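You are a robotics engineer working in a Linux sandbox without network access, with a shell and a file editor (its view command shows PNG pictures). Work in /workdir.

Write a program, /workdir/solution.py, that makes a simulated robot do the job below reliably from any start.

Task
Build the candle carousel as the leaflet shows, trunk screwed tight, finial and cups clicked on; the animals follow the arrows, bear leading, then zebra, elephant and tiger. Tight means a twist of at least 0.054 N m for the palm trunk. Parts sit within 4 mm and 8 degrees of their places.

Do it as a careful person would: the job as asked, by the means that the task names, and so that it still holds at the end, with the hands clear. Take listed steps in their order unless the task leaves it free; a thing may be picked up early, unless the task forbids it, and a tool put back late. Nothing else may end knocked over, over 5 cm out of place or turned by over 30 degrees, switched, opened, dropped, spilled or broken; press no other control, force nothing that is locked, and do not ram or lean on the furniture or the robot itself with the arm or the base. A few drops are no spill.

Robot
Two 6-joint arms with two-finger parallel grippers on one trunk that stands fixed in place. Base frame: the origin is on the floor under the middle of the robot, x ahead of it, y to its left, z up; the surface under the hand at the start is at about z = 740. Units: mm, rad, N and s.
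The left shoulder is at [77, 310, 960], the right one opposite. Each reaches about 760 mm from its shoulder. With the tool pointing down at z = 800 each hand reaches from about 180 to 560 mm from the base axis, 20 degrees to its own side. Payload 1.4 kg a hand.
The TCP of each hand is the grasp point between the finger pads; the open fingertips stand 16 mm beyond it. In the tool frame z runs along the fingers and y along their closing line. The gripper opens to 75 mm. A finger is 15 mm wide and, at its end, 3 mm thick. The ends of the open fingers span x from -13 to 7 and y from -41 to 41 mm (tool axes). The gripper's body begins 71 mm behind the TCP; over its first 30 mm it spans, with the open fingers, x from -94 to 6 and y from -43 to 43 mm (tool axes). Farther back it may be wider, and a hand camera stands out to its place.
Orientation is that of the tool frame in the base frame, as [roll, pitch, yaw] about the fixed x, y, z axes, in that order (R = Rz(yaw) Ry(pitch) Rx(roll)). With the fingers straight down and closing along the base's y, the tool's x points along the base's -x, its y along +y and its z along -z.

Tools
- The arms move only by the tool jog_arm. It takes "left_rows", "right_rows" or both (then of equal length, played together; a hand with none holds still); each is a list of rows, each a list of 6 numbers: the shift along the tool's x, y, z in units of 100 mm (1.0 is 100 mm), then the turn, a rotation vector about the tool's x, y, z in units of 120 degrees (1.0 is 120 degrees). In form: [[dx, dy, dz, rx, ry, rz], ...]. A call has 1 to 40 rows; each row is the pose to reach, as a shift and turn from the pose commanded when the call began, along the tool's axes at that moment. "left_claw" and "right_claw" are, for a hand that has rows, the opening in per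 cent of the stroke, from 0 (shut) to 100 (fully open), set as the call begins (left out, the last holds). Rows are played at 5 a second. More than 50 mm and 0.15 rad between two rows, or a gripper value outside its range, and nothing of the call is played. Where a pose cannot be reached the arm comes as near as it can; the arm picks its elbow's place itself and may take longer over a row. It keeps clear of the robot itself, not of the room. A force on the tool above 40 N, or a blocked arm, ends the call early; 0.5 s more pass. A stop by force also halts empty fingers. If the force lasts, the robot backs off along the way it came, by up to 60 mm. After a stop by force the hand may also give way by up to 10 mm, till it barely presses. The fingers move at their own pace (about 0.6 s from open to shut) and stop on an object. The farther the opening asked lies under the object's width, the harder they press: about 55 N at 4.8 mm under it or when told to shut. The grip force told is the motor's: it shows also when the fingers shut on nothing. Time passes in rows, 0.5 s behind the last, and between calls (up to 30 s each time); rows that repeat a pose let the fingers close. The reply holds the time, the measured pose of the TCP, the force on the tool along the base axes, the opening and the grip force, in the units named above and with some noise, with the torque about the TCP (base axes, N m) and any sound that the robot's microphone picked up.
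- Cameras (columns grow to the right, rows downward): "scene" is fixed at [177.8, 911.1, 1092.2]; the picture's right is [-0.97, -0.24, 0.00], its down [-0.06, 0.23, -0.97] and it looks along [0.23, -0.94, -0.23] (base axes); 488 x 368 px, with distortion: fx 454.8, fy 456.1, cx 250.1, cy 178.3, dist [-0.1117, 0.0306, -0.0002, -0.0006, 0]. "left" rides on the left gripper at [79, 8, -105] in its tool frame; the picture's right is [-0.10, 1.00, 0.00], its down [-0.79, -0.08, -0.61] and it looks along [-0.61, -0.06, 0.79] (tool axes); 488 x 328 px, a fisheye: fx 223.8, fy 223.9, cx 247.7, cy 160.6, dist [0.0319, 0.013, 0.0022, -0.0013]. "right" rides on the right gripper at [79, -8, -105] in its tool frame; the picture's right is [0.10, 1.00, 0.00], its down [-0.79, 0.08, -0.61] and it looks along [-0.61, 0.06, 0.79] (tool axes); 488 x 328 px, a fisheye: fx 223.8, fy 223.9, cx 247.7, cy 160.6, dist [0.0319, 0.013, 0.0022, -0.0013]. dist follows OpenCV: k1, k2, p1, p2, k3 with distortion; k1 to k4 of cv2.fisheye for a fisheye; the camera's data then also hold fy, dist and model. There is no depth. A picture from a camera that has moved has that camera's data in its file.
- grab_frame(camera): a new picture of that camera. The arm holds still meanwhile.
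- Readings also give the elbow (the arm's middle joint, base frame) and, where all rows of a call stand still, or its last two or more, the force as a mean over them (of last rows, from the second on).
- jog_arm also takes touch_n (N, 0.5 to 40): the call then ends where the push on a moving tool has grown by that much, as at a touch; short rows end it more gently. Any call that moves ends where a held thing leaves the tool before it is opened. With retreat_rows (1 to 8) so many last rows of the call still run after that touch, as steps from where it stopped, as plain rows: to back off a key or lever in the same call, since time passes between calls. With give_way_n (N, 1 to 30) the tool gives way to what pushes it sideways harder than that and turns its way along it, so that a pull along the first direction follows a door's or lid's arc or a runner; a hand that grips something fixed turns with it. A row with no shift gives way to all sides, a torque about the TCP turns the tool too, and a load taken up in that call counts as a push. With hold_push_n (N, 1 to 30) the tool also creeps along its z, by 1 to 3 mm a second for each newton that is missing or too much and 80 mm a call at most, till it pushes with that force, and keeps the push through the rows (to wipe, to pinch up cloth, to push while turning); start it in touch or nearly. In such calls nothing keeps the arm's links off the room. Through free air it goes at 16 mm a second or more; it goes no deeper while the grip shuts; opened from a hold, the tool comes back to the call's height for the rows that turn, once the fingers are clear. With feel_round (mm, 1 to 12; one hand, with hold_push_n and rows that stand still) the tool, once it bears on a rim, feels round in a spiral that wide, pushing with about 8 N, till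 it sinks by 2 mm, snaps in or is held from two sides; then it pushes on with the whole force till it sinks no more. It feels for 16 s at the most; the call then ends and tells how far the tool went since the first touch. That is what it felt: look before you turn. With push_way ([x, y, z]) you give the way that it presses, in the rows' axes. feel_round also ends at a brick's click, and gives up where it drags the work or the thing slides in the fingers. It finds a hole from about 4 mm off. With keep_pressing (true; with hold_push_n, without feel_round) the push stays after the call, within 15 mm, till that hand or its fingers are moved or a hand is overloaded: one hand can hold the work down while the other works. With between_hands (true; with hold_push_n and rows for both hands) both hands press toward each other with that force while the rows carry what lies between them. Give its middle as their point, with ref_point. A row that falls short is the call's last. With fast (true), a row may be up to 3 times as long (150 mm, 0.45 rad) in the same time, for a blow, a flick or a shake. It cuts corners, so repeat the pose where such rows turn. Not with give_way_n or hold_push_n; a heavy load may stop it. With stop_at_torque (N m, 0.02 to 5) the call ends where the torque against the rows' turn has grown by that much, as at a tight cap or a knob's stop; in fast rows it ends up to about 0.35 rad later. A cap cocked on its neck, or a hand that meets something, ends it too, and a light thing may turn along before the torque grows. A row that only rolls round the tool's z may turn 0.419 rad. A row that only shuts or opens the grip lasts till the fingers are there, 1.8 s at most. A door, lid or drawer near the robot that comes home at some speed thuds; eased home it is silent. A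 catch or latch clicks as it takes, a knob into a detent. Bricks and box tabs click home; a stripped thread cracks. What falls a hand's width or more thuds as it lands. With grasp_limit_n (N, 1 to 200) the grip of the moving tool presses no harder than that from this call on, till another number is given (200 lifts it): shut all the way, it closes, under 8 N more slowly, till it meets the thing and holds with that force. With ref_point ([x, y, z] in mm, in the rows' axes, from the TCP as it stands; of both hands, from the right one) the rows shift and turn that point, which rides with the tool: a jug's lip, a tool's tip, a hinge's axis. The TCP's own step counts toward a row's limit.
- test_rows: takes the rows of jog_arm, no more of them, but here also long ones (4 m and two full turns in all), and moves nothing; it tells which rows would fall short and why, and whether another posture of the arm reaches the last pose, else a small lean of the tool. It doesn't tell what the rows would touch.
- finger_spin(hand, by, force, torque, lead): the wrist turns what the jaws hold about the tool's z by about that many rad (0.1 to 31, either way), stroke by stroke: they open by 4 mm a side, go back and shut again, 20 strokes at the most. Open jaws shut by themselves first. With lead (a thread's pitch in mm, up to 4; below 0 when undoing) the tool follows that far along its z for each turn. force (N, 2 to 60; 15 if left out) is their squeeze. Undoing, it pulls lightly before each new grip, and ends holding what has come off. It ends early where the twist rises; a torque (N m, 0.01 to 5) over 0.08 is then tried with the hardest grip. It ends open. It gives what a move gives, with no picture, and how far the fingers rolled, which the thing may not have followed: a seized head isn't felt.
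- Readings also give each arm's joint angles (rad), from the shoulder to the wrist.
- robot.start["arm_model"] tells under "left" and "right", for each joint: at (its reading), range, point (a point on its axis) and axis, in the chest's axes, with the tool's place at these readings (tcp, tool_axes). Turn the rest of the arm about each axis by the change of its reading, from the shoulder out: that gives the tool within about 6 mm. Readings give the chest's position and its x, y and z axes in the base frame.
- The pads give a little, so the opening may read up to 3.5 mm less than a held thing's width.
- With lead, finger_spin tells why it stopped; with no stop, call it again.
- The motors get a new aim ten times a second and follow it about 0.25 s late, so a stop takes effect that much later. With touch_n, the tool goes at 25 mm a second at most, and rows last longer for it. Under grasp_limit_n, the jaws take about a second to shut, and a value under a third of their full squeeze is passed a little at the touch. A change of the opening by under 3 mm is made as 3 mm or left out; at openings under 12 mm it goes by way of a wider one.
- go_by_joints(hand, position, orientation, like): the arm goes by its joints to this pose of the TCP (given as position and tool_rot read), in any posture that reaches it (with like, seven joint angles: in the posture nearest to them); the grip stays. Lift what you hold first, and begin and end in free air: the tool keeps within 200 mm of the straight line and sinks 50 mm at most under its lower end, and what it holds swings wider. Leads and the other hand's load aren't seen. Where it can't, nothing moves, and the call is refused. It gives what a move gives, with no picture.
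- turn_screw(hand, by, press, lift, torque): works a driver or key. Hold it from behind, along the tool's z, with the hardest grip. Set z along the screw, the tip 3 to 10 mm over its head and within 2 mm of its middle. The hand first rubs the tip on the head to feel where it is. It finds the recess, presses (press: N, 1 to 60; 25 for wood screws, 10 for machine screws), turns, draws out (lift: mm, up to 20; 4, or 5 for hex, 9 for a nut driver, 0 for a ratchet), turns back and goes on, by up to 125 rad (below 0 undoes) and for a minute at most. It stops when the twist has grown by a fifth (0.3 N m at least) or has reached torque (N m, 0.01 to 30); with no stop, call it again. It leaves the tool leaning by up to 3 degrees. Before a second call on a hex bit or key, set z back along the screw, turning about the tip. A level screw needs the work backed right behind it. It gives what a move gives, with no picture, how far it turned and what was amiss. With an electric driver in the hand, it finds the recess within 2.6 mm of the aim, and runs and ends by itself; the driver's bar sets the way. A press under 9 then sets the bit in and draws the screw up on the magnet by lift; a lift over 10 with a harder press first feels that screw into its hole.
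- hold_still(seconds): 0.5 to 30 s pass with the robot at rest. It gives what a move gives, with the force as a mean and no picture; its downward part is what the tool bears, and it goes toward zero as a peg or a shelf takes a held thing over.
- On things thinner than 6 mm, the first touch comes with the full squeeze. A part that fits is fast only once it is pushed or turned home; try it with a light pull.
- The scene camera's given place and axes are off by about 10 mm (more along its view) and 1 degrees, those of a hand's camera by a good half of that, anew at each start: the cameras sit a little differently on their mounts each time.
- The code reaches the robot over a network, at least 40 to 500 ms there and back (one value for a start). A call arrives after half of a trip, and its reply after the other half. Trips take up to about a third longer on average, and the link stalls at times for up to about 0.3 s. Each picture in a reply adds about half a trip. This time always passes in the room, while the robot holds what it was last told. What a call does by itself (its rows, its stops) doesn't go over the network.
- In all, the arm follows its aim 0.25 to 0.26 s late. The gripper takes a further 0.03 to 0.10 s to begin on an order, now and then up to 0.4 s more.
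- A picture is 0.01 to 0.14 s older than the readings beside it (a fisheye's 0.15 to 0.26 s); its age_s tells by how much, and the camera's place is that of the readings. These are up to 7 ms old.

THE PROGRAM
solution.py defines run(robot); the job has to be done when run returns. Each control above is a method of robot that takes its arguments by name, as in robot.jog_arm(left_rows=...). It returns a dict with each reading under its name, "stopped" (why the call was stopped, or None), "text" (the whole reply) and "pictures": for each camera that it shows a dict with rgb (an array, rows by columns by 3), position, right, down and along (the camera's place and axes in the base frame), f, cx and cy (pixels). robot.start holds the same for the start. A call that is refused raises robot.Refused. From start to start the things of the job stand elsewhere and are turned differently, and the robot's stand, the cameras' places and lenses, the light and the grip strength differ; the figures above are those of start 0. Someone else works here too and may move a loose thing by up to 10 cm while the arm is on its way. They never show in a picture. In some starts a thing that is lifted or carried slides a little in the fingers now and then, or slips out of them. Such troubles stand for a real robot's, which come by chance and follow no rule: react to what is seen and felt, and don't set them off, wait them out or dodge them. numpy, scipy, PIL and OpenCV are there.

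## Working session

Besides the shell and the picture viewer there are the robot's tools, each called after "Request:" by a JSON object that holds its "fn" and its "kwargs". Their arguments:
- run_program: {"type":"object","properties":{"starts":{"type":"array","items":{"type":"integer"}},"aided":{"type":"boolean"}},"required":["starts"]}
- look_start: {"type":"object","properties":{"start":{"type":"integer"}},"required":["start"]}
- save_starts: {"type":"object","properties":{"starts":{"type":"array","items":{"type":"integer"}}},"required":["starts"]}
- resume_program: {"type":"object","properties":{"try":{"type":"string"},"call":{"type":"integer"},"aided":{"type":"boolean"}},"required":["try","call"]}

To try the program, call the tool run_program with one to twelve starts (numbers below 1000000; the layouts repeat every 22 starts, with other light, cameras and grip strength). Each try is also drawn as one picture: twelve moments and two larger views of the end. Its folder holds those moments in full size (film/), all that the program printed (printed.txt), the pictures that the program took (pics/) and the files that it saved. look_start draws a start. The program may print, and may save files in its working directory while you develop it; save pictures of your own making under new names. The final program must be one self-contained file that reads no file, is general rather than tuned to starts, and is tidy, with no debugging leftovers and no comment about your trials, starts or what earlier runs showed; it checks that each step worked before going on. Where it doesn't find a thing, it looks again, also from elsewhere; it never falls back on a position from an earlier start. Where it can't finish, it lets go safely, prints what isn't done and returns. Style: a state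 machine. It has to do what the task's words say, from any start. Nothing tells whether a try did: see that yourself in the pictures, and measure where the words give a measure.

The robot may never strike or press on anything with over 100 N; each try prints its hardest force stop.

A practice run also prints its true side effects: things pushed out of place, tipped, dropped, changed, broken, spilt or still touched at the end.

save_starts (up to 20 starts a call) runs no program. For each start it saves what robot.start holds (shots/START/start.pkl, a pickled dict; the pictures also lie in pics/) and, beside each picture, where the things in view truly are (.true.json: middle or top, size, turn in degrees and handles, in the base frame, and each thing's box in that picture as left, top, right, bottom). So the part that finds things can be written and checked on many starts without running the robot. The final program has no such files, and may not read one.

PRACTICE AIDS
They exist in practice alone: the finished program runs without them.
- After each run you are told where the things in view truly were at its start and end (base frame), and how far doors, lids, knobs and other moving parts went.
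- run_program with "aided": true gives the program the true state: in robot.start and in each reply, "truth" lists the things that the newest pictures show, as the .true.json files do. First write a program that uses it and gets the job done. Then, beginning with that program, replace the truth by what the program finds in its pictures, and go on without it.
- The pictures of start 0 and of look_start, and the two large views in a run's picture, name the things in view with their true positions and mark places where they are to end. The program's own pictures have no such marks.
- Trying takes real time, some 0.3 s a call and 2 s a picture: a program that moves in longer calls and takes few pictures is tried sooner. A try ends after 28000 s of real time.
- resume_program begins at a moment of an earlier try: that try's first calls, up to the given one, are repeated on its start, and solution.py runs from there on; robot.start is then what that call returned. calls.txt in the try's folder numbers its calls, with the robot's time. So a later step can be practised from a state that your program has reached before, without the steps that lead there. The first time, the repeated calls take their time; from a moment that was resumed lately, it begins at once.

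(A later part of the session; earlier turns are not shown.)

```bash
cd /workdir; cat pk.py; grep -h " peck " runs/053_start*/log.txt | awk '{print $3, $NF}' | sort | uniq -c | awk '{printf "%s %s %s; ", $2,$3,$1}'; echo; grep " peck " runs/053_start*/log.txt | grep -B0 -A1 MISS | grep -v '^--' | sed -E 's/runs.053_start//; s/.log.txt: //; s/ \|T.*\] (IN|MISS)/ \1/; s/ +/ /g; s/peck //' | cut -c1-130 | head -130
```

```text
import sys,re,numpy as np
np.set_printoptions(precision=1,suppress=True,linewidth=200)
for run in sys.argv[1:]:
    print('==',run)
    for l in open(f'runs/{run}/log.txt'):
        w=l.split()
        if len(w)>2 and w[1]=='peck':
            v=[np.array([float(x) for x in m.replace(',',' ').split()]) for m in re.findall(r'\[([^\]]*)\]',l)]
            off,bef,to,F=v[:4]
            if len(v)>5:
                tilt=re.search(r'\|T \[[^\]]*\] (\S+)',l).group(1)
                print(w[0].rjust(5),w[2].ljust(9),w[3].rjust(8),'off',off[:2],'bef',bef,'to',to,'T',v[4],'tilt',tilt,'T-B',v[4]-v[5],w[-1])
            else: print(l.strip())
bear IN 11; bear MISS 5; candle IN 20; candle MISS 46; collar IN 12; collar MISS 2; crown IN 9; cup IN 26; cup MISS 82; elephant IN 10; elephant MISS 20; fan IN 8; finial IN 7; finial MISS 1; tiger IN 9; tiger MISS 9; trunk IN 9; trunk MISS 5; turntable IN 11; zebra IN 11; zebra MISS 9; 
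88 266 zebra 69/24 [0. 0. 0.] [ 0.2 -0.4 3.7] to [-0.8 -0.5 -2.3] [-3.2 -1.3 5.1] MISS
88 285 zebra 68/23 [0. 0. 0.] [-0.2 -0.7 2.6] to [-0.2 0.7 -6.5] [-0.3 0.6 1.4] IN
88 327 elephant -22/35 [0. 0. 0.] [0.2 0.5 2.5] to [ 0.9 -0.5 -2.1] [-0.2 -0.1 2.9] MISS
88 345 elephant -22/35 [0. 0. 0.] [0.2 0.3 2.5] to [ 0.4 -1.3 -1.4] [-0.3 1.2 2.3] MISS
88 364 elephant -24/35 [1. 0. 0.] [-2.7 0.6 2.3] to [-0.1 -0.4 -1.1] [-2.1 1.1 2.2] MISS
88 385 elephant -25/35 [-1. 0.9 0. ] [ 0.4 -1. 2.6] to [ 2. -2.5 -1.1] [-0.8 0.9 4.3] MISS
88 403 elephant -27/35 [ 0.1 -1.6 0. ] [-0.2 0.1 3.5] to [-0.1 -0.3 -1. ] [0.1 1.4 3.9] MISS
88 421 elephant -27/35 [1.2 1.5 0. ] [-0.4 0.1 3.2] to [ 0.4 -2.9 -2. ] [-1.2 0.7 1.6] MISS
88 438 elephant -31/35 [-2.2 -0.4 0. ] [-0.2 -0.2 3.4] to [ 0.5 -1. -1.8] [0.3 1.5 2.6] MISS
88 457 elephant -30/36 [ 2.1 -1.3 0. ] [ 0.8 -1.2 4. ] to [ 0.2 -1.9 -1.9] [-4.2 4.8 1.9] MISS
88 506 elephant -32/9 [0. 0. 0.] [-3.2 -1.9 2.6] to [-2.9 -1.8 -2.3] [0.1 0.4 3.4] MISS
88 525 elephant -33/9 [0. 0. 0.] [ 1.8 -1.3 4.7] to [ 1.6 0.7 -1.3] [ 0.9 -0.3 5.1] MISS
88 544 elephant -33/9 [1. 0. 0.] [5.1 3. 7. ] to [ 3. 1. -0.7] [-1.1 0.8 3.1] MISS
88 567 elephant -32/9 [-1. 0.9 0. ] [-3.4 -1.3 3.8] to [-3. -1.1 -1.2] [0.5 0.4 5.2] MISS
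88 583 elephant -32/13 [ 0.1 -1.6 0. ] [ 0.4 -0.2 3. ] to [ 0.8 0.3 -2.3] [-1.5 -1.1 3.6] MISS
88 602 elephant -34/9 [1.2 1.5 0. ] [ 0.9 -0.4 3.8] to [ 0.4 0.6 -2.4] [0.9 1.3 6.4] MISS
88 623 elephant -33/5 [-2.2 -0.4 0. ] [-0.3 -0.8 1.2] to [-1.2 -0.3 -2.6] [ 2. -0.4 5.3] MISS
88 642 elephant -33/10 [ 2.1 -1.3 0. ] [-0.7 -0.1 3. ] to [-0.9 -0.3 -2.3] [-1.2 0.1 3.8] MISS
88 687 elephant -34/40 [0. 0. 0.] [-0.1 -0.9 3.1] to [-0.7 -0.3 -7.1] [-0.7 -0.5 0.8] IN
88 767 trunk -44/45 [0. 0. 0.] [-0.1 -0.4 2. ] to [ 1.5 -1.4 -0.8] [-0.4 -0.1 2.8] MISS
88 783 trunk -43/45 [0. 0. 0.] [ 0.4 -0.1 2.2] to [ 0.4 -0.2 -5.3] [ 0.6 -0.2 0.9] IN
89 280 elephant -24/47 [0. 0. 0.] [-0.8 -0.1 0.6] to [ 2.7 0.7 -2.9] [-2.8 2.8 1.7] MISS
89 299 elephant -27/45 [0. 0. 0.] [-1.2 -0. 2.5] to [ 0.9 -0.5 -2.2] [-0.4 2. 2.2] MISS
89 318 elephant -30/46 [1. 0. 0.] [-0.7 -1.1 4. ] to [ 2.2 -1.3 -0.5] [-0.4 -0.4 1.6] MISS
89 337 elephant -31/47 [-1. 0.9 0. ] [-0.1 -1. 3.7] to [ 1. -0.6 -6.5] [-0.7 0.1 0.2] IN
89 381 tiger 54/22 [0. 0. 0.] [0.7 0.4 3.8] to [ 0.2 0.3 -0.7] [-2.1 -0.3 2.8] MISS
89 399 tiger 54/22 [0. 0. 0.] [ 0.1 -0.3 3.5] to [ 0.6 1.1 -0.7] [-1.5 0.8 2.4] MISS
89 418 tiger 55/22 [1. 0. 0.] [-1.2 0.6 -0.6] to [-0.6 -0.7 -7. ] [-4.9 -1. 0.9] IN
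89 695 finial -38/76 [0. 0. 0.] [-0.3 -0.3 2.8] to [ 0.3 -1.7 -0.8] [-0.9 0.4 1.6] MISS
89 713 finial -38/76 [0. 0. 0.] [-0.1 0.4 2.2] to [-0.1 -0.3 -8.6] [ 0.2 -1. -0.9] IN
91 219 zebra 62/34 [0. 0. 0.] [-1.7 1.1 2.1] to [-1.1 2.3 -1.9] [-1. 0.3 4. ] MISS
91 238 zebra 68/31 [0. 0. 0.] [-0.4 -0.4 2.6] to [ 0.5 1.4 -1.5] [1.5 0.3 4.3] MISS
91 257 zebra 71/30 [1. 0. 0.] [-0.9 0.2 4.3] to [-1.1 0.3 -1.2] [2.6 0.5 5.5] MISS
91 273 zebra 72/30 [-1. 0.9 0. ] [-0.3 -0.3 2.8] to [-0.1 0.1 -0.9] [2.1 0.1 3.9] MISS
91 292 zebra 73/31 [ 0.1 -1.6 0. ] [1.2 0.2 4.3] to [ 0.1 -0.1 -7.7] [ 0.8 -0.3 0.6] IN
91 852 cup -38/53 [0. 0. 0.] [ 0. -0.4 4.5] to [-0.3 -0.8 -2.3] [-2.2 2. 3.2] MISS
91 870 cup -38/56 [0. 0. 0.] [-0.3 -0.3 2.9] to [-0.2 -0.3 -7.9] [-2.1 3.7 2. ] IN
91 926 cup 41/52 [0. 0. 0.] [-0.2 -0.2 2. ] to [ 0.5 0.2 -2.8] [-5.2 -2.2 6. ] MISS
91 945 cup 41/52 [0. 0. 0.] [ 0.4 -0.6 2.3] to [ 1.8 0.8 -1.3] [-3.5 -1.9 4.1] MISS
91 964 cup 41/52 [1. 0. 0.] [-0.5 -0.2 2.7] to [ 0. 0.1 -3.8] [-3.1 -1.8 4.2] MISS
91 981 cup 41/52 [-1. 0.9 0. ] [0.2 0.3 2.9] to [ 0.8 0.2 -3.4] [-2.2 -1.3 3.9] MISS
91 1000 cup 41/52 [ 0.1 -1.6 0. ] [-0.4 -0.5 2.6] to [ 5. 1.6 -1.5] [-0.8 -0.6 0.3] MISS
91 1017 cup 41/53 [1.2 1.5 0. ] [-0.4 -0.2 3. ] to [ 4.9 1.2 -1.5] [-0.9 -1. 2.6] MISS
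91 1033 cup 41/53 [-2.2 -0.4 0. ] [-0. -0.1 3.1] to [ 0.6 -0.8 -6. ] [-0.8 -0.6 0.4] IN
91 1133 cup -88/-39 [0. 0. 0.] [-0. -0.2 2.4] to [0.5 0.6 0.5] [-1.9 -0.7 2.7] MISS
91 1152 cup -89/-40 [0. 0. 0.] [-1.2 -0.3 3.8] to [ 0.6 -0.4 -6.4] [ 0.2 -0.7 1.2] IN
91 1343 candle 30/60 [0. 0. 0.] [0.3 0.2 3.1] to [ 1.5 1.1 -1.8] [-7.1 -2.7 10. ] MISS
91 1362 candle 20/60 [0. 0. 0.] [1. 0.3 4.1] to [ 0. 0.2 -3.9] [-6.8 -1.4 7.8] MISS
91 1378 candle 20/62 [1. 0. 0.] [0.2 0.1 3.2] to [ 1.2 0.9 -1.9] [-5.4 -3.2 6.9] MISS
91 1394 candle 20/64 [-1. 0.9 0. ] [-0.3 -0. 2.3] to [ 5. 1.8 -0.9] [-0.9 -0.8 2. ] MISS
91 1413 candle 19/64 [ 0.1 -1.6 0. ] [ 0.3 -0.3 2.7] to [ 0.6 0.9 -3.3] [-6. -1.7 3.9] MISS
91 1430 candle 19/64 [1.2 1.5 0. ] [-0.2 -0. 3.4] to [ 1. -0.4 -3.3] [-5.5 -1.8 7.9] MISS
91 1446 candle 19/68 [-2.2 -0.4 0. ] [ 0.4 -0.2 2.9] to [ 2. -1. -7.7] [1.4 0.7 0.9] IN
91 1541 candle -89/66 [0. 0. 0.] [0.1 0.8 2.8] to [ 0.6 -0.8 -3. ] [-2.3 1.3 0.9] MISS
91 1558 candle -79/64 [0. 0. 0.] [-0.2 -0.3 3.4] to [ 2.3 -1.9 -0.9] [-1.1 0.9 1.8] MISS
91 1577 candle -89/65 [1. 0. 0.] [-0. -0.6 4.8] to [ -0.5 -0.2 -11.2] [-0.8 0.9 -0.2] IN
92 182 bear -24/23 [0. 0. 0.] [0.7 0.3 5.7] to [ 1.7 1. -1. ] [-1. -0.6 5.9] MISS
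92 201 bear -23/23 [0. 0. 0.] [ 0.3 -1.5 2. ] to [ 0.8 -1.1 -7.8] [-4.1 -1.4 1.7] IN
92 728 cup -38/56 [0. 0. 0.] [-0.3 -0.4 2.1] to [ 3. -2.6 0.3] [-0.3 -0.2 0.6] MISS
92 745 cup -38/55 [0. 0. 0.] [-0.1 0.2 2. ] to [ 3.2 -3. -1.1] [-1.3 1.8 1.2] MISS
92 762 cup -39/57 [1. 0. 0.] [0.5 0. 2.9] to [ 3.6 -3.1 -0.4] [-1.4 1.6 2.1] MISS
92 781 cup -39/56 [-1. 0.9 0. ] [-0.5 -1.3 3.7] to [ 4.4 -4.1 0.2] [-0.2 1.3 0.7] MISS
92 800 cup -39/55 [ 0.1 -1.6 0. ] [ 0.7 -0.1 3.6] to [ 3.6 -2.2 0. ] [ 1.2 -2.5 1.3] MISS
92 817 cup -39/59 [1.2 1.5 0. ] [0.1 0.3 3.1] to [ 2.8 -2.9 -0.4] [-0.1 -0.1 0.8] MISS
92 836 cup -39/57 [-2.2 -0.4 0. ] [ 0.4 -0.9 3.2] to [ 0.4 0. -2.8] [-1.7 2.3 1.5] MISS
92 855 cup -39/56 [ 2.1 -1.3 0. ] [ 0.8 -1.2 4.2] to [ 3.2 -2.1 -0.7] [-2.9 2.8 3.3] MISS
92 899 cup -38/54 [0. 0. 0.] [-0.1 -0.4 2.7] to [ 0.5 0. -0.6] [-1.8 0.9 3.5] MISS
92 916 cup -39/55 [0. 0. 0.] [-0.5 0.2 3.4] to [ 4.1 -3.1 -0.7] [-0.2 0.5 1.6] MISS
92 934 cup -39/54 [1. 0. 0.] [-0.4 -0.2 3.2] to [ 3.8 -3.1 -1. ] [-1.3 0.5 2.5] MISS
92 953 cup -39/53 [-1. 0.9 0. ] [-1.3 -0.5 1.8] to [-0.3 -1.5 -2.9] [-2.8 2.2 2.4] MISS
92 972 cup -39/54 [ 0.1 -1.6 0. ] [-1.3 -1.1 2.2] to [-0.5 -0. -2.8] [-4.4 3.6 4.8] MISS
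92 990 cup -38/52 [1.2 1.5 0. ] [0.4 0.1 3.3] to [ 2.1 -1.5 -1.3] [-0.7 0.6 1.7] MISS
92 1009 cup -39/54 [-2.2 -0.4 0. ] [-0.8 -0.5 2.3] to [ 1.7 -1.3 -1.3] [-1.8 1.6 3.2] MISS
92 1028 cup -39/53 [ 2.1 -1.3 0. ] [ 1. -0.4 3.6] to [ 4.1 -2.9 -0.5] [0.5 0.2 0.6] MISS
92 1069 cup -39/52 [0. 0. 0.] [ 0. -0.1 4. ] to [-0.4 0.2 -7.4] [-0.8 0.3 -0.2] IN
92 1157 cup 31/56 [0. 0. 0.] [ 1. -1.6 4.6] to [ 1.1 -0.1 -1.8] [-4.9 -2.8 5.4] MISS
92 1176 cup 31/54 [0. 0. 0.] [-3.6 -0.2 0.2] to [ 0.4 -0.1 -2.8] [-3.6 -3.4 4.2] MISS
92 1193 cup 40/54 [1. 0. 0.] [-0.1 -0.1 3.1] to [ 0.1 -0.9 -7.7] [-1.2 -0.3 2.8] IN
93 175 bear 66/35 [0. 0. 0.] [0.5 0.4 3.7] to [ 2.7 1. -1.6] [-1.2 0.3 2.1] MISS
93 196 bear 66/36 [0. 0. 0.] [1.5 0.5 4.7] to [ 2.4 1.1 -1.3] [0.5 0.3 2.7] MISS
93 215 bear 66/36 [1. 0. 0.] [-1.7 0.2 1.5] to [ 0.5 -0.2 -7.9] [-0.1 -0.4 0.2] IN
93 254 zebra -23/19 [0. 0. 0.] [-0.9 -0.1 2.3] to [-0.7 1. -1.3] [-0.4 -0.7 2.1] MISS
93 273 zebra -24/19 [0. 0. 0.] [ 0.3 -0.1 2.9] to [ 0.5 0.1 -6.8] [ 1.2 -0.3 1.9] IN
93 356 tiger -25/46 [0. 0. 0.] [-0.8 -0.8 3.1] to [ 2.2 -2.2 -1.3] [-0.1 0.2 1.3] MISS
93 375 tiger -25/47 [0. 0. 0.] [-0.9 -1.5 3.1] to [ 2.4 -1.6 -2. ] [-0.5 -0.6 1.8] MISS
93 394 tiger -26/46 [1. 0. 0.] [ 1.2 -0.8 3.7] to [ 1.8 -1.2 -1.6] [0. 1.1 1.3] MISS
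93 411 tiger -27/46 [-1. 0.9 0. ] [-0.2 -0. 3.3] to [ 1.1 -0.1 -7.6] [ 0.9 -0.2 0.4] IN
93 461 trunk -37/49 [0. 0. 0.] [-0.1 0.2 2.1] to [ 0. -1.2 -1.1] [ 2.4 -2.1 4.1] MISS
93 477 trunk -37/49 [1. 0. 0.] [ 0.4 -0. 3.1] to [-0.5 0.5 -6.6] [-0.8 0.2 1.5] IN
94 95 collar 19/10 [0. 0. 0.] [-0.1 -0.3 2.2] to [-0.8 -1.4 -1.6] [ 0. -0.6 6.5] MISS
94 126 collar 19/18 [1. 0. 0.] [ 0.7 -1.1 2.7] to [ 1.2 0.1 -0.2] [0.7 0.4 6.5] MISS
94 142 collar 19/18 [-1. 0.9 0. ] [-0.3 0.2 2.5] to [ 0.2 0. -9.2] [0.1 0.1 0.5] IN
94 398 tiger 68/11 [0. 0. 0.] [-0.8 -0.4 3.2] to [ 0.9 1.1 -0.7] [ 0.1 -0.1 2.4] MISS
94 417 tiger 68/5 [0. 0. 0.] [0.5 0.7 3.4] to [-0.6 0. -6.9] [1.3 0.9 3.7] IN
94 460 trunk -40/45 [0. 0. 0.] [-0.9 -0.3 2.4] to [ 0.8 -1. -0.8] [-0.2 0.2 4.6] MISS
94 479 trunk -41/45 [0. 0. 0.] [-0.3 -1.6 5.2] to [ 1.6 -2.5 -0.1] [0.2 0.9 2.6] MISS
94 498 trunk -40/45 [1. 0. 0.] [-0.5 -1.3 3.8] to [-0.8 0.9 -5.6] [0.2 0.5 1.8] IN
94 794 cup 39/54 [0. 0. 0.] [ 0.8 -0.5 2.9] to [ 0.6 0.6 -3. ] [-4.8 -2.7 6.7] MISS
94 810 cup 39/55 [0. 0. 0.] [0. 0.4 3.5] to [-0.3 1.2 -3.5] [-2.1 -1.7 4.5] MISS
94 829 cup 39/56 [1. 0. 0.] [-0.5 -0.9 2. ] to [ 1.9 0.1 -1.5] [-4.3 -1.3 6.5] MISS
94 860 cup 29/65 [ 0.1 -1.6 0. ] [-0.2 1.2 3.7] to [-0.3 1.2 -7.7] [-0.4 -0.3 0.7] IN
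94 912 cup -50/53 [0. 0. 0.] [-0.3 0. 3.1] to [-0.3 0. -1.7] [-3.7 3.1 6.5] MISS
94 931 cup -40/52 [0. 0. 0.] [-0.4 -0.6 2.3] to [-0.1 0.6 -2.3] [-5.5 4.4 6.9] MISS
94 950 cup -40/52 [1. 0. 0.] [-0.8 0.1 2.5] to [-0.4 -0.1 -2. ] [-5.3 4.8 6.3] MISS
94 969 cup -40/52 [-1. 0.9 0. ] [ 0.1 -0.2 3.2] to [ 0.4 -0.4 -2.7] [-3. 3.3 3.6] MISS
94 986 cup -40/52 [ 0.1 -1.6 0. ] [-0. -0.4 3.9] to [ 2.3 -4.6 -0.1] [-2. 0.7 0.1] MISS
94 1005 cup -40/51 [1.2 1.5 0. ] [1. 1. 2.2] to [-0.6 -0.5 -2. ] [-3.4 3.2 6.5] MISS
94 1024 cup -40/52 [-2.2 -0.4 0. ] [-0.6 -0. 1.3] to [ 4.2 -4.8 -0.7] [0. 0. 1.5] MISS
94 1043 cup -40/52 [ 2.1 -1.3 0. ] [-0.4 -1. 3. ] to [ 3.3 -3.9 -0.6] [-1.7 0.9 1.7] MISS
94 1091 cup -40/56 [0. 0. 0.] [0.4 0.2 1.6] to [ 0.6 -0.8 -7.3] [1.3 1.7 0.7] IN
94 1254 cup -100/59 [0. 0. 0.] [-2.3 0.9 1.1] to [-1.4 -0.6 -2.5] [-1.6 1.6 1.6] MISS
94 1273 cup -100/60 [0. 0. 0.] [ 0.8 -0.2 8.3] to [-0.2 -0.3 -2.1] [1.4 0.7 1.9] MISS
94 1292 cup -100/58 [1. 0. 0.] [-1.9 0.3 3.2] to [-0.7 0.2 -8.2] [-5.2 1.3 0.5] IN
94 1414 candle 30/60 [0. 0. 0.] [ 1.4 -0.7 3.6] to [ 1.5 -0.5 -1.7] [-7.2 -3.9 9.8] MISS
94 1432 candle 30/60 [0. 0. 0.] [0. 0.1 4.2] to [ -0.8 -0.2 -11.1] [ 0.3 0.5 -0.2] IN
94 1475 candle -89/64 [0. 0. 0.] [-1.8 1.4 -0.8] to [ 0.6 0.3 -2.3] [-1. 2.1 2. ] MISS
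94 1491 candle -89/64 [0. 0. 0.] [0. 0.1 3.6] to [ 1.1 -1.3 -0.6] [-0.5 2.1 4.3] MISS
94 1512 candle -90/63 [1. 0. 0.] [1.7 1.4 0.5] to [ 3.4 -1.7 -0.6] [-0.7 0.8 1. ] MISS
94 1530 candle -90/64 [-1. 0.9 0. ] [-0.1 -0.3 2.3] to [ 0.9 -1.1 -3. ] [0. 0.6 3.9] MISS
94 1549 candle -90/64 [ 0.1 -1.6 0. ] [ 2.7 -1.1 7. ] to [ 2.1 -1.8 -0.9] [0.2 0.3 1.4] MISS
94 1566 candle -90/63 [1.2 1.5 0. ] [0. 0.3 2.5] to [ 0.6 -0.4 -1.2] [-2.4 1.4 1.5] MISS
94 1584 candle -90/64 [-2.2 -0.4 0. ] [-0.2 0. 2.1] to [ 2.3 -2.7 -0.3] [-2.1 0.6 1.9] MISS
94 1601 candle -90/63 [ 2.1 -1.3 0. ] [-0.4 -0.1 2.4] to [-0.3 -0.3 -1.7] [-2.1 1.1 3. ] MISS
94 1647 candle 90/65 [0. 0. 0.] [1.6 0.3 5. ] to [-0.5 -1. -8.4] [-0.3 0.4 1.2] IN
94 1686 candle -89/64 [0. 0. 0.] [-0.1 0.1 3.7] to [-0.4 -0.6 -3.3] [-0.2 0.6 2. ] MISS
94 1705 candle -89/64 [0. 0. 0.] [ 1.8 -0.5 4.9] to [ 1.6 -0.4 -1.9] [-3.5 2.4 3.1] MISS
94 1724 candle -89/65 [1. 0. 0.] [-0.6 -0.2 3.9] to [-0.6 0.4 -3.8] [-0.7 1.2 1.6] MISS
94 1743 candle -89/66 [-1. 0.9 0. ] [1.2 1.3 3.8] to [ 2. -0. -2.5] [-2. 2. 3.3] MISS
94 1761 candle -89/66 [ 0.1 -1.6 0. ] [0.2 0.5 3. ] to [ 2.6 -1.9 -0. ] [0.2 0.6 0.6] MISS
94 1780 candle -89/66 [1.2 1.5 0. ] [-0.3 0.2 3.5] to [-0.5 -0.6 -0.6] [-0.3 1. 2.6] MISS
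```

```bash
cd /workdir; grep -h -A1 " pushed " runs/053_start*/log.txt | grep -E "pushed|CALL" | grep -v snap | cut -c1-120 | awk '{print}' | sort -k3,3n | tail -32; grep -h "CALL" runs/053_start*/log.txt | grep -v "reach" | sed -E 's/^ *[0-9]+ //' | cut -c1-100 | sort | uniq -c
```

```text
  662 pushed 22.00 [-0.9  0.  -1.4] [-1.6 -0.9  0.1] 1
  711 pushed 22.00 [-0.8 -1.  -0.1] [0.6 0.6 0.3] 1
  726 pushed 22.00 [-0.7 -0.7 -0.7] [ 1.1  0.6 -0.3] 1
  737 pushed 22.00 [-2.  -0.9  0. ] [ 3.3  1.  -0.8] 1
  758 pushed 22.00 [-1.2 -0.2 -1.6] [-1.5  0.1 -0.6] 1
  815 pushed 22.00 [ 1.1  0.  -0.3] [3.  1.6 3.3] 1
  1027 pushed 27.00 [-0.9 -3.4 -2.3] [-3.8  0.6 -0.1] 1
  1038 pushed 27.00 [ 0.8 -1.8 -4. ] [0.2 0.2 0.1] 1
  1054 pushed 27.00 [ 0.7 -2.1 -1.5] [ 2.9  0.6 -0.2] 1
  1091 pushed 27.00 [-1.6  1.9 -0. ] [3.2 1.1 0.1] 1
  1092 pushed 27.00 [-1.3  2.9 -0.4] [-2.3 -3.3  0.2] 1
  1093 pushed 27.00 [ 1.  -1.9 -1.2] [ 2.9 -0.7  0.5] 1
  1110 pushed 27.00 [-0.2  0.7 -1.8] [ 0.  -1.7 -0.3] 1
  1146 pushed 27.00 [-0.4 -2.  -2.4] [-3.6  0.6  0. ] 1
  1171 pushed 27.00 [-1.1 -2.5 -1.8] [-4.   2.1  0.3] 1
  1171 pushed 27.00 [-1.2  1.5 -1.8] [ 1.5  0.6 -0.8] 1
  1174 pushed 27.00 [-0.7 -1.3 -1.9] [1.1 0.5 1. ] 1
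  1214 pushed 27.00 [-0.2  0.4 -1.2] [-1.  -1.2  0.2] 1
  1263 pushed 27.00 [-0.8  1.8 -1.2] [-1.8 -2.1  0.9] 1
  1311 pushed 27.00 [-0.7  2.5 -1.5] [ 0.2 -1.5  0.1] 1
  1314 pushed 27.00 [-0.2  0.5 -1.7] [ 0.6 -1.4 -0.2] 1
  1321 pushed 27.00 [-1.5  2.2 -2.9] [-1.8 -1.8 -0.3] 1
  1375 pushed 27.00 [-0.7  1.3 -1.9] [1.2 0.8 0.6] 1
  1432 pushed 27.00 [ 0.3 -2.  -2.4] [-0.5 -0.2  0.4] 1
  701 pushed 27.00 [ 0.6 -2.4 -1.9] [0.  2.3 0.8] 1
  797 pushed 27.00 [-1.4  1.  -2. ] [-1.3 -3.2  0.1] 1
  851 pushed 27.00 [ 0.6 -1.2 -2. ] [-1.9  1.2  0.3] 1
  878 pushed 27.00 [-0.6 -2.8 -2.3] [ 1.  -0.6 -0.3] 1
  892 pushed 27.00 [-1.5  2.5 -1.4] [ 0.4 -0.9  0.3] 1
  946 pushed 27.00 [-2.3  1.5 -1.7] [ 1.  -1.4  1.3] 1
  991 pushed 27.00 [-2.   1.7 -2.6] [ 2.1 -3.9 -1.3] 1
  993 pushed 27.00 [ 0.6 -2.7  0.1] [-2.   0.7 -0.6] 1
     33 CALL jog_arm None snap []
      1 CALL jog_arm stopped in row 5 (left hand): the held thing left the tool; the commanded pose is now t
      1 CALL jog_arm stopped in row 5 (right hand): the held thing left the tool; the commanded pose is now 
      1 CALL jog_arm stopped in row 7 (left hand): the held thing left the tool; the commanded pose is now t
      1 CALL jog_arm stopped in row 9 (right hand): the held thing left the tool; the commanded pose is now 
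```

```bash
cd /workdir; wc -l src/*.py; cat src/f_arm.py
```

```text
   141 src/a_kin.py
   135 src/b_cam.py
   137 src/c_cal.py
   244 src/d_parts.py
   175 src/e_fit.py
    64 src/e_paint.py
   218 src/e_see.py
   188 src/f_arm.py
   286 src/g_room.py
   307 src/h_plan.py
   122 src/j_stock.py
   279 src/k_hand.py
   307 src/m_main.py
    69 src/x_debug.py
  2672 total

# -------------------------------------------------------------------- arms

STIFFNESS = np.array([82, 100, 60, 9, 9, 6.5])           # of the joints' motors, N m per rad
FRICTION = np.array([5, 9, 12, 13, 7, 6]) * 1e-3         # how far a moving joint usually trails its aim, rad
STEP = np.array([0.8, 0.9, 1.0, 1.2, 1.5, 3.0]) * 1e-3   # smaller joint moves are not worth trying
FIRST_JOINT = np.eye(6)[0]


class Trouble(Exception):
    """A step did not go as it should."""


class OutOfReach(Trouble):
    """A hand has no way to a pose."""


class FellShort(OutOfReach):
    """The robot has ended a move short of its goal, to keep clear of itself."""


class Link:
    """The robot's controls; keeps the arms' readings and counts the clicks that were heard."""

    def __init__(self, robot):
        self.robot, self.clicks = robot, 0
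        self.arms = [Arm(self, side) for side in SIDES]
        for arm in self.arms:
            arm.read(robot.start)

    def call(self, control, **arguments):
        try:
            reply = getattr(self.robot, control)(**arguments)
        except self.robot.Refused as refusal:
            raise Trouble(f"{control} was refused: {refusal}") from refusal
        if "t" in reply:
            self.clicks += "snap" in (reply.get("heard") or "")
            for arm in self.arms:
                arm.read(reply)
        return reply


class Arm:
    """Moves one hand to true poses, making up for its calibration, softness and friction."""

    def __init__(self, link, side):
        self.link, self.side, self.calibration = link, side, Calibration(side)
        self.joints, self.goal, self.play, self.camera_ahead = None, None, 0.0, 0.0
        self.lag = np.array([-FRICTION, FRICTION]) / 2
        self.way = np.zeros(6, int)
        self.held = None   # the part in the fingers, placed in the tool's axes

    def read(self, reply):
        q, way = reply[self.side + "_joint angles"], 1 if self.side == "right" else -1
        joints = np.array([way * q[0], q[1], q[3] - np.pi / 2, q[4] - np.pi / 2, -way * (q[5] - np.pi / 2), -way * q[6]])
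        if self.joints is None:
            self.joints, self.aim = joints, joints
        self.play = np.clip(self.play - (joints[0] - self.joints[0]), -PLAY, PLAY)
        self.joints, self.width = joints, reply[self.side + "_width"]
        self.force = np.array(reply[self.side + "_contact_force"])  # DBG
        self.locate()

    def locate(self):
        self.true_joints = self.calibration.true_joints(self.joints + FIRST_JOINT * self.play)
        self.tcp, self.tool = self.calibration.forward(self.true_joints)

    def load(self):
        """The held part at its place in the room."""
        return self.held.moved(self.tcp + self.tool @ self.held.position, self.tool @ self.held.axes)

    def solve(self, positions, axes):
        """True joint angles for poses, and whether the arm gets there."""
        joints, reach = self.calibration.inverse(np.asarray(positions, float), axes)
        return joints, (reach > 1.5) & (travel_left(joints - self.calibration.values[:6]) > 0.04)

    def within_reach(self, positions, axes):
        """Places of the TCP, drawn toward the shoulder as far as they must be."""
        lack = np.maximum(4 - self.calibration.inverse(positions, axes)[1], 0)
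        return positions + 1.2 * lack[..., None] * unit((SHOULDER[self.side] - positions) * [1, 1, 0])

    def line(self, position, axes, pace):
        """True joint angles along a straight line to a pose, in steps of pace mm."""
        twist = turn_between(self.tool, axes)
        count = int(max(1, np.ceil(norm(position - self.tcp) / pace), np.ceil(norm(twist) / 0.1)))
        shares = np.arange(1, count + 1)[:, None] / count
        path, reached = self.solve(self.tcp + (position - self.tcp) * shares, turn(twist * shares) @ self.tool)
        if not reached[-1]:
            raise OutOfReach(f"the {self.side} hand cannot reach {np.round(position)}")
        return path

    def drive(self, aims, opening=None):
        """Plays motor aims, in rows that the robot takes."""
        claw = {} if opening is None else {self.side + "_claw": float(np.clip(opening / 0.75, 0, 100))}
        aims = in_steps(self.side, np.vstack([self.aim, aims]), 45, 0.14)
        for first in range(0, len(aims), 40):
            origin, axes = forward(self.side, self.aim)
            places, tools = forward(self.side, aims[first:first + 40])
            rows = np.c_[(places - origin) @ axes / 100, turn_between(np.eye(3), axes.T @ tools) / np.radians(120)]
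            reply = self.link.call("jog_arm", **{self.side + "_rows": rows.tolist()}, **claw)
            self.aim = aims[first:first + 40][-1]
            if reply["stopped"] or "out of reach" in reply["text"]:
                self.aim, self.goal = self.joints, (self.tcp, self.tool)
                raise Trouble(reply["stopped"]) if reply["stopped"] else FellShort(f"the {self.side} hand fell short")

    def give(self, true_joints, push):
        """How far the motors' aims must lead for the tool to push down with so many newtons."""
        return -push * jacobian(self.side, true_joints)[..., 2, :] / 1000 * (1 / STIFFNESS + SAG)

    def follow(self, path, push=0.0, learn=True):
        """Goes through true joint angles, each joint led by its friction, and pushing down with so many newtons."""
        self.goal = self.calibration.forward(path[-1])
        at, aim, aims, moved = self.joints + FIRST_JOINT * self.play, self.aim, [], np.zeros(6, bool)
        for wanted in self.calibration.motor_joints(path):
            moving = np.abs(wanted - at) > STEP
            self.way = np.where(moving, wanted > at, self.way)
            lead = self.lag[self.way, range(6)] + FIRST_JOINT * (2 * self.way - 1) * PLAY
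            at, aim, moved = np.where(moving, wanted, at), np.where(moving, wanted + lead, aim), moved | moving
            aims.append(aim)
        if push:
            aims = list(np.array(aims) + self.give(path, push)) + aims[-1:]
        self.drive(aims + aims[-1:])
        if learn and not push:
            seen = np.clip(self.aim - self.joints, -3 * FRICTION, 3 * FRICTION)
            self.lag[self.way, range(6)] += 0.4 * moved * (seen - self.lag[self.way, range(6)])

    def glide(self, position, axes=None, pace=15.0, learn=True):
        self.follow(self.line(position, self.goal[1] if axes is None else axes, pace), learn=learn)

    def settle(self, tolerance, tries=3):
        goal = self.goal
        for _ in range(tries):
            if norm((goal[0] - self.tcp) * [1, 1, 0.5]) > tolerance:
                self.glide(*goal)
        return self.tcp - goal[0]

    def relax(self):
        """Takes back whatever the motors lead by beyond their friction."""
        easy = np.clip(self.aim, self.joints - 0.7 * FRICTION, self.joints + 0.7 * FRICTION)
        self.drive(np.linspace(self.aim, easy, 4)[[1, 2, 3, 3]])

    def grip(self, opening):
        self.drive([self.aim], opening)

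    def anchor(self):
        """Commands the pose that the hand has, in free air, by the robot's own means, so that the motors' aim is known."""
        aim = self.joints
        position, axes = forward(self.side, aim)
        self.link.call("go_by_joints", hand=self.side, position=position.tolist(),
                       orientation=Rotation.from_matrix(axes).as_euler("xyz").tolist())
        self.aim, self.goal = aim, (self.tcp, self.tool)

    def swing(self, position, axes):
        """Goes straight by its joints to a pose, high over everything."""
        self.follow(in_steps(self.side, [self.true_joints, self.solve(position, axes)[0]], 44, 0.13), learn=False)

    def measure_mount(self, reply):
        """Notes how far the place that is told for the camera lies ahead of the usual one."""
        picture = reply["pictures"][self.side]
        self.camera_ahead = (tool_of_picture(self.side, picture)[0] - reply[self.side + "_position"]) @ picture["along"]

    def look(self):
        """A picture, taken anew if the arm was not yet at rest; its camera's place is steadier than the readings."""
        for _ in range(4):
            picture = self.link.call("grab_frame", camera=self.side)["pictures"][self.side]
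            position, axes = tool_of_picture(self.side, picture)
            position -= self.camera_ahead * np.asarray(picture["along"])
            if norm(position - forward(self.side, self.joints)[0]) < 2.5:
                break
            trace("moving", position - forward(self.side, self.joints)[0])
            self.link.call("hold_still", seconds=0.5)
        joints = inverse(self.side, position, axes)[0] + FIRST_JOINT * self.play
        return Shot(picture["rgb"], Lens(picture), self.calibration, joints, self.width)


def in_steps(side, corners, shift, swing):
    """Joint angles on the way from the first of some corners through the others, in bounded steps of tool and joints."""
    steps = []
    for start, end in zip(corners, corners[1:]):
        count = int(np.abs(end - start)[:3].max() / swing * 1.3) + 1
        while True:
            between = np.linspace(start, end, count + 1)
            places, tools = forward(side, between)
            excess = max(norm(np.diff(places, axis=0)).max() / shift, norm(turn_between(tools[:-1], tools[1:])).max() / swing)
            if excess <= 1:
                break
            count = int(np.ceil(count * excess))
        steps.append(between[1:])
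    return np.vstack(steps)
```

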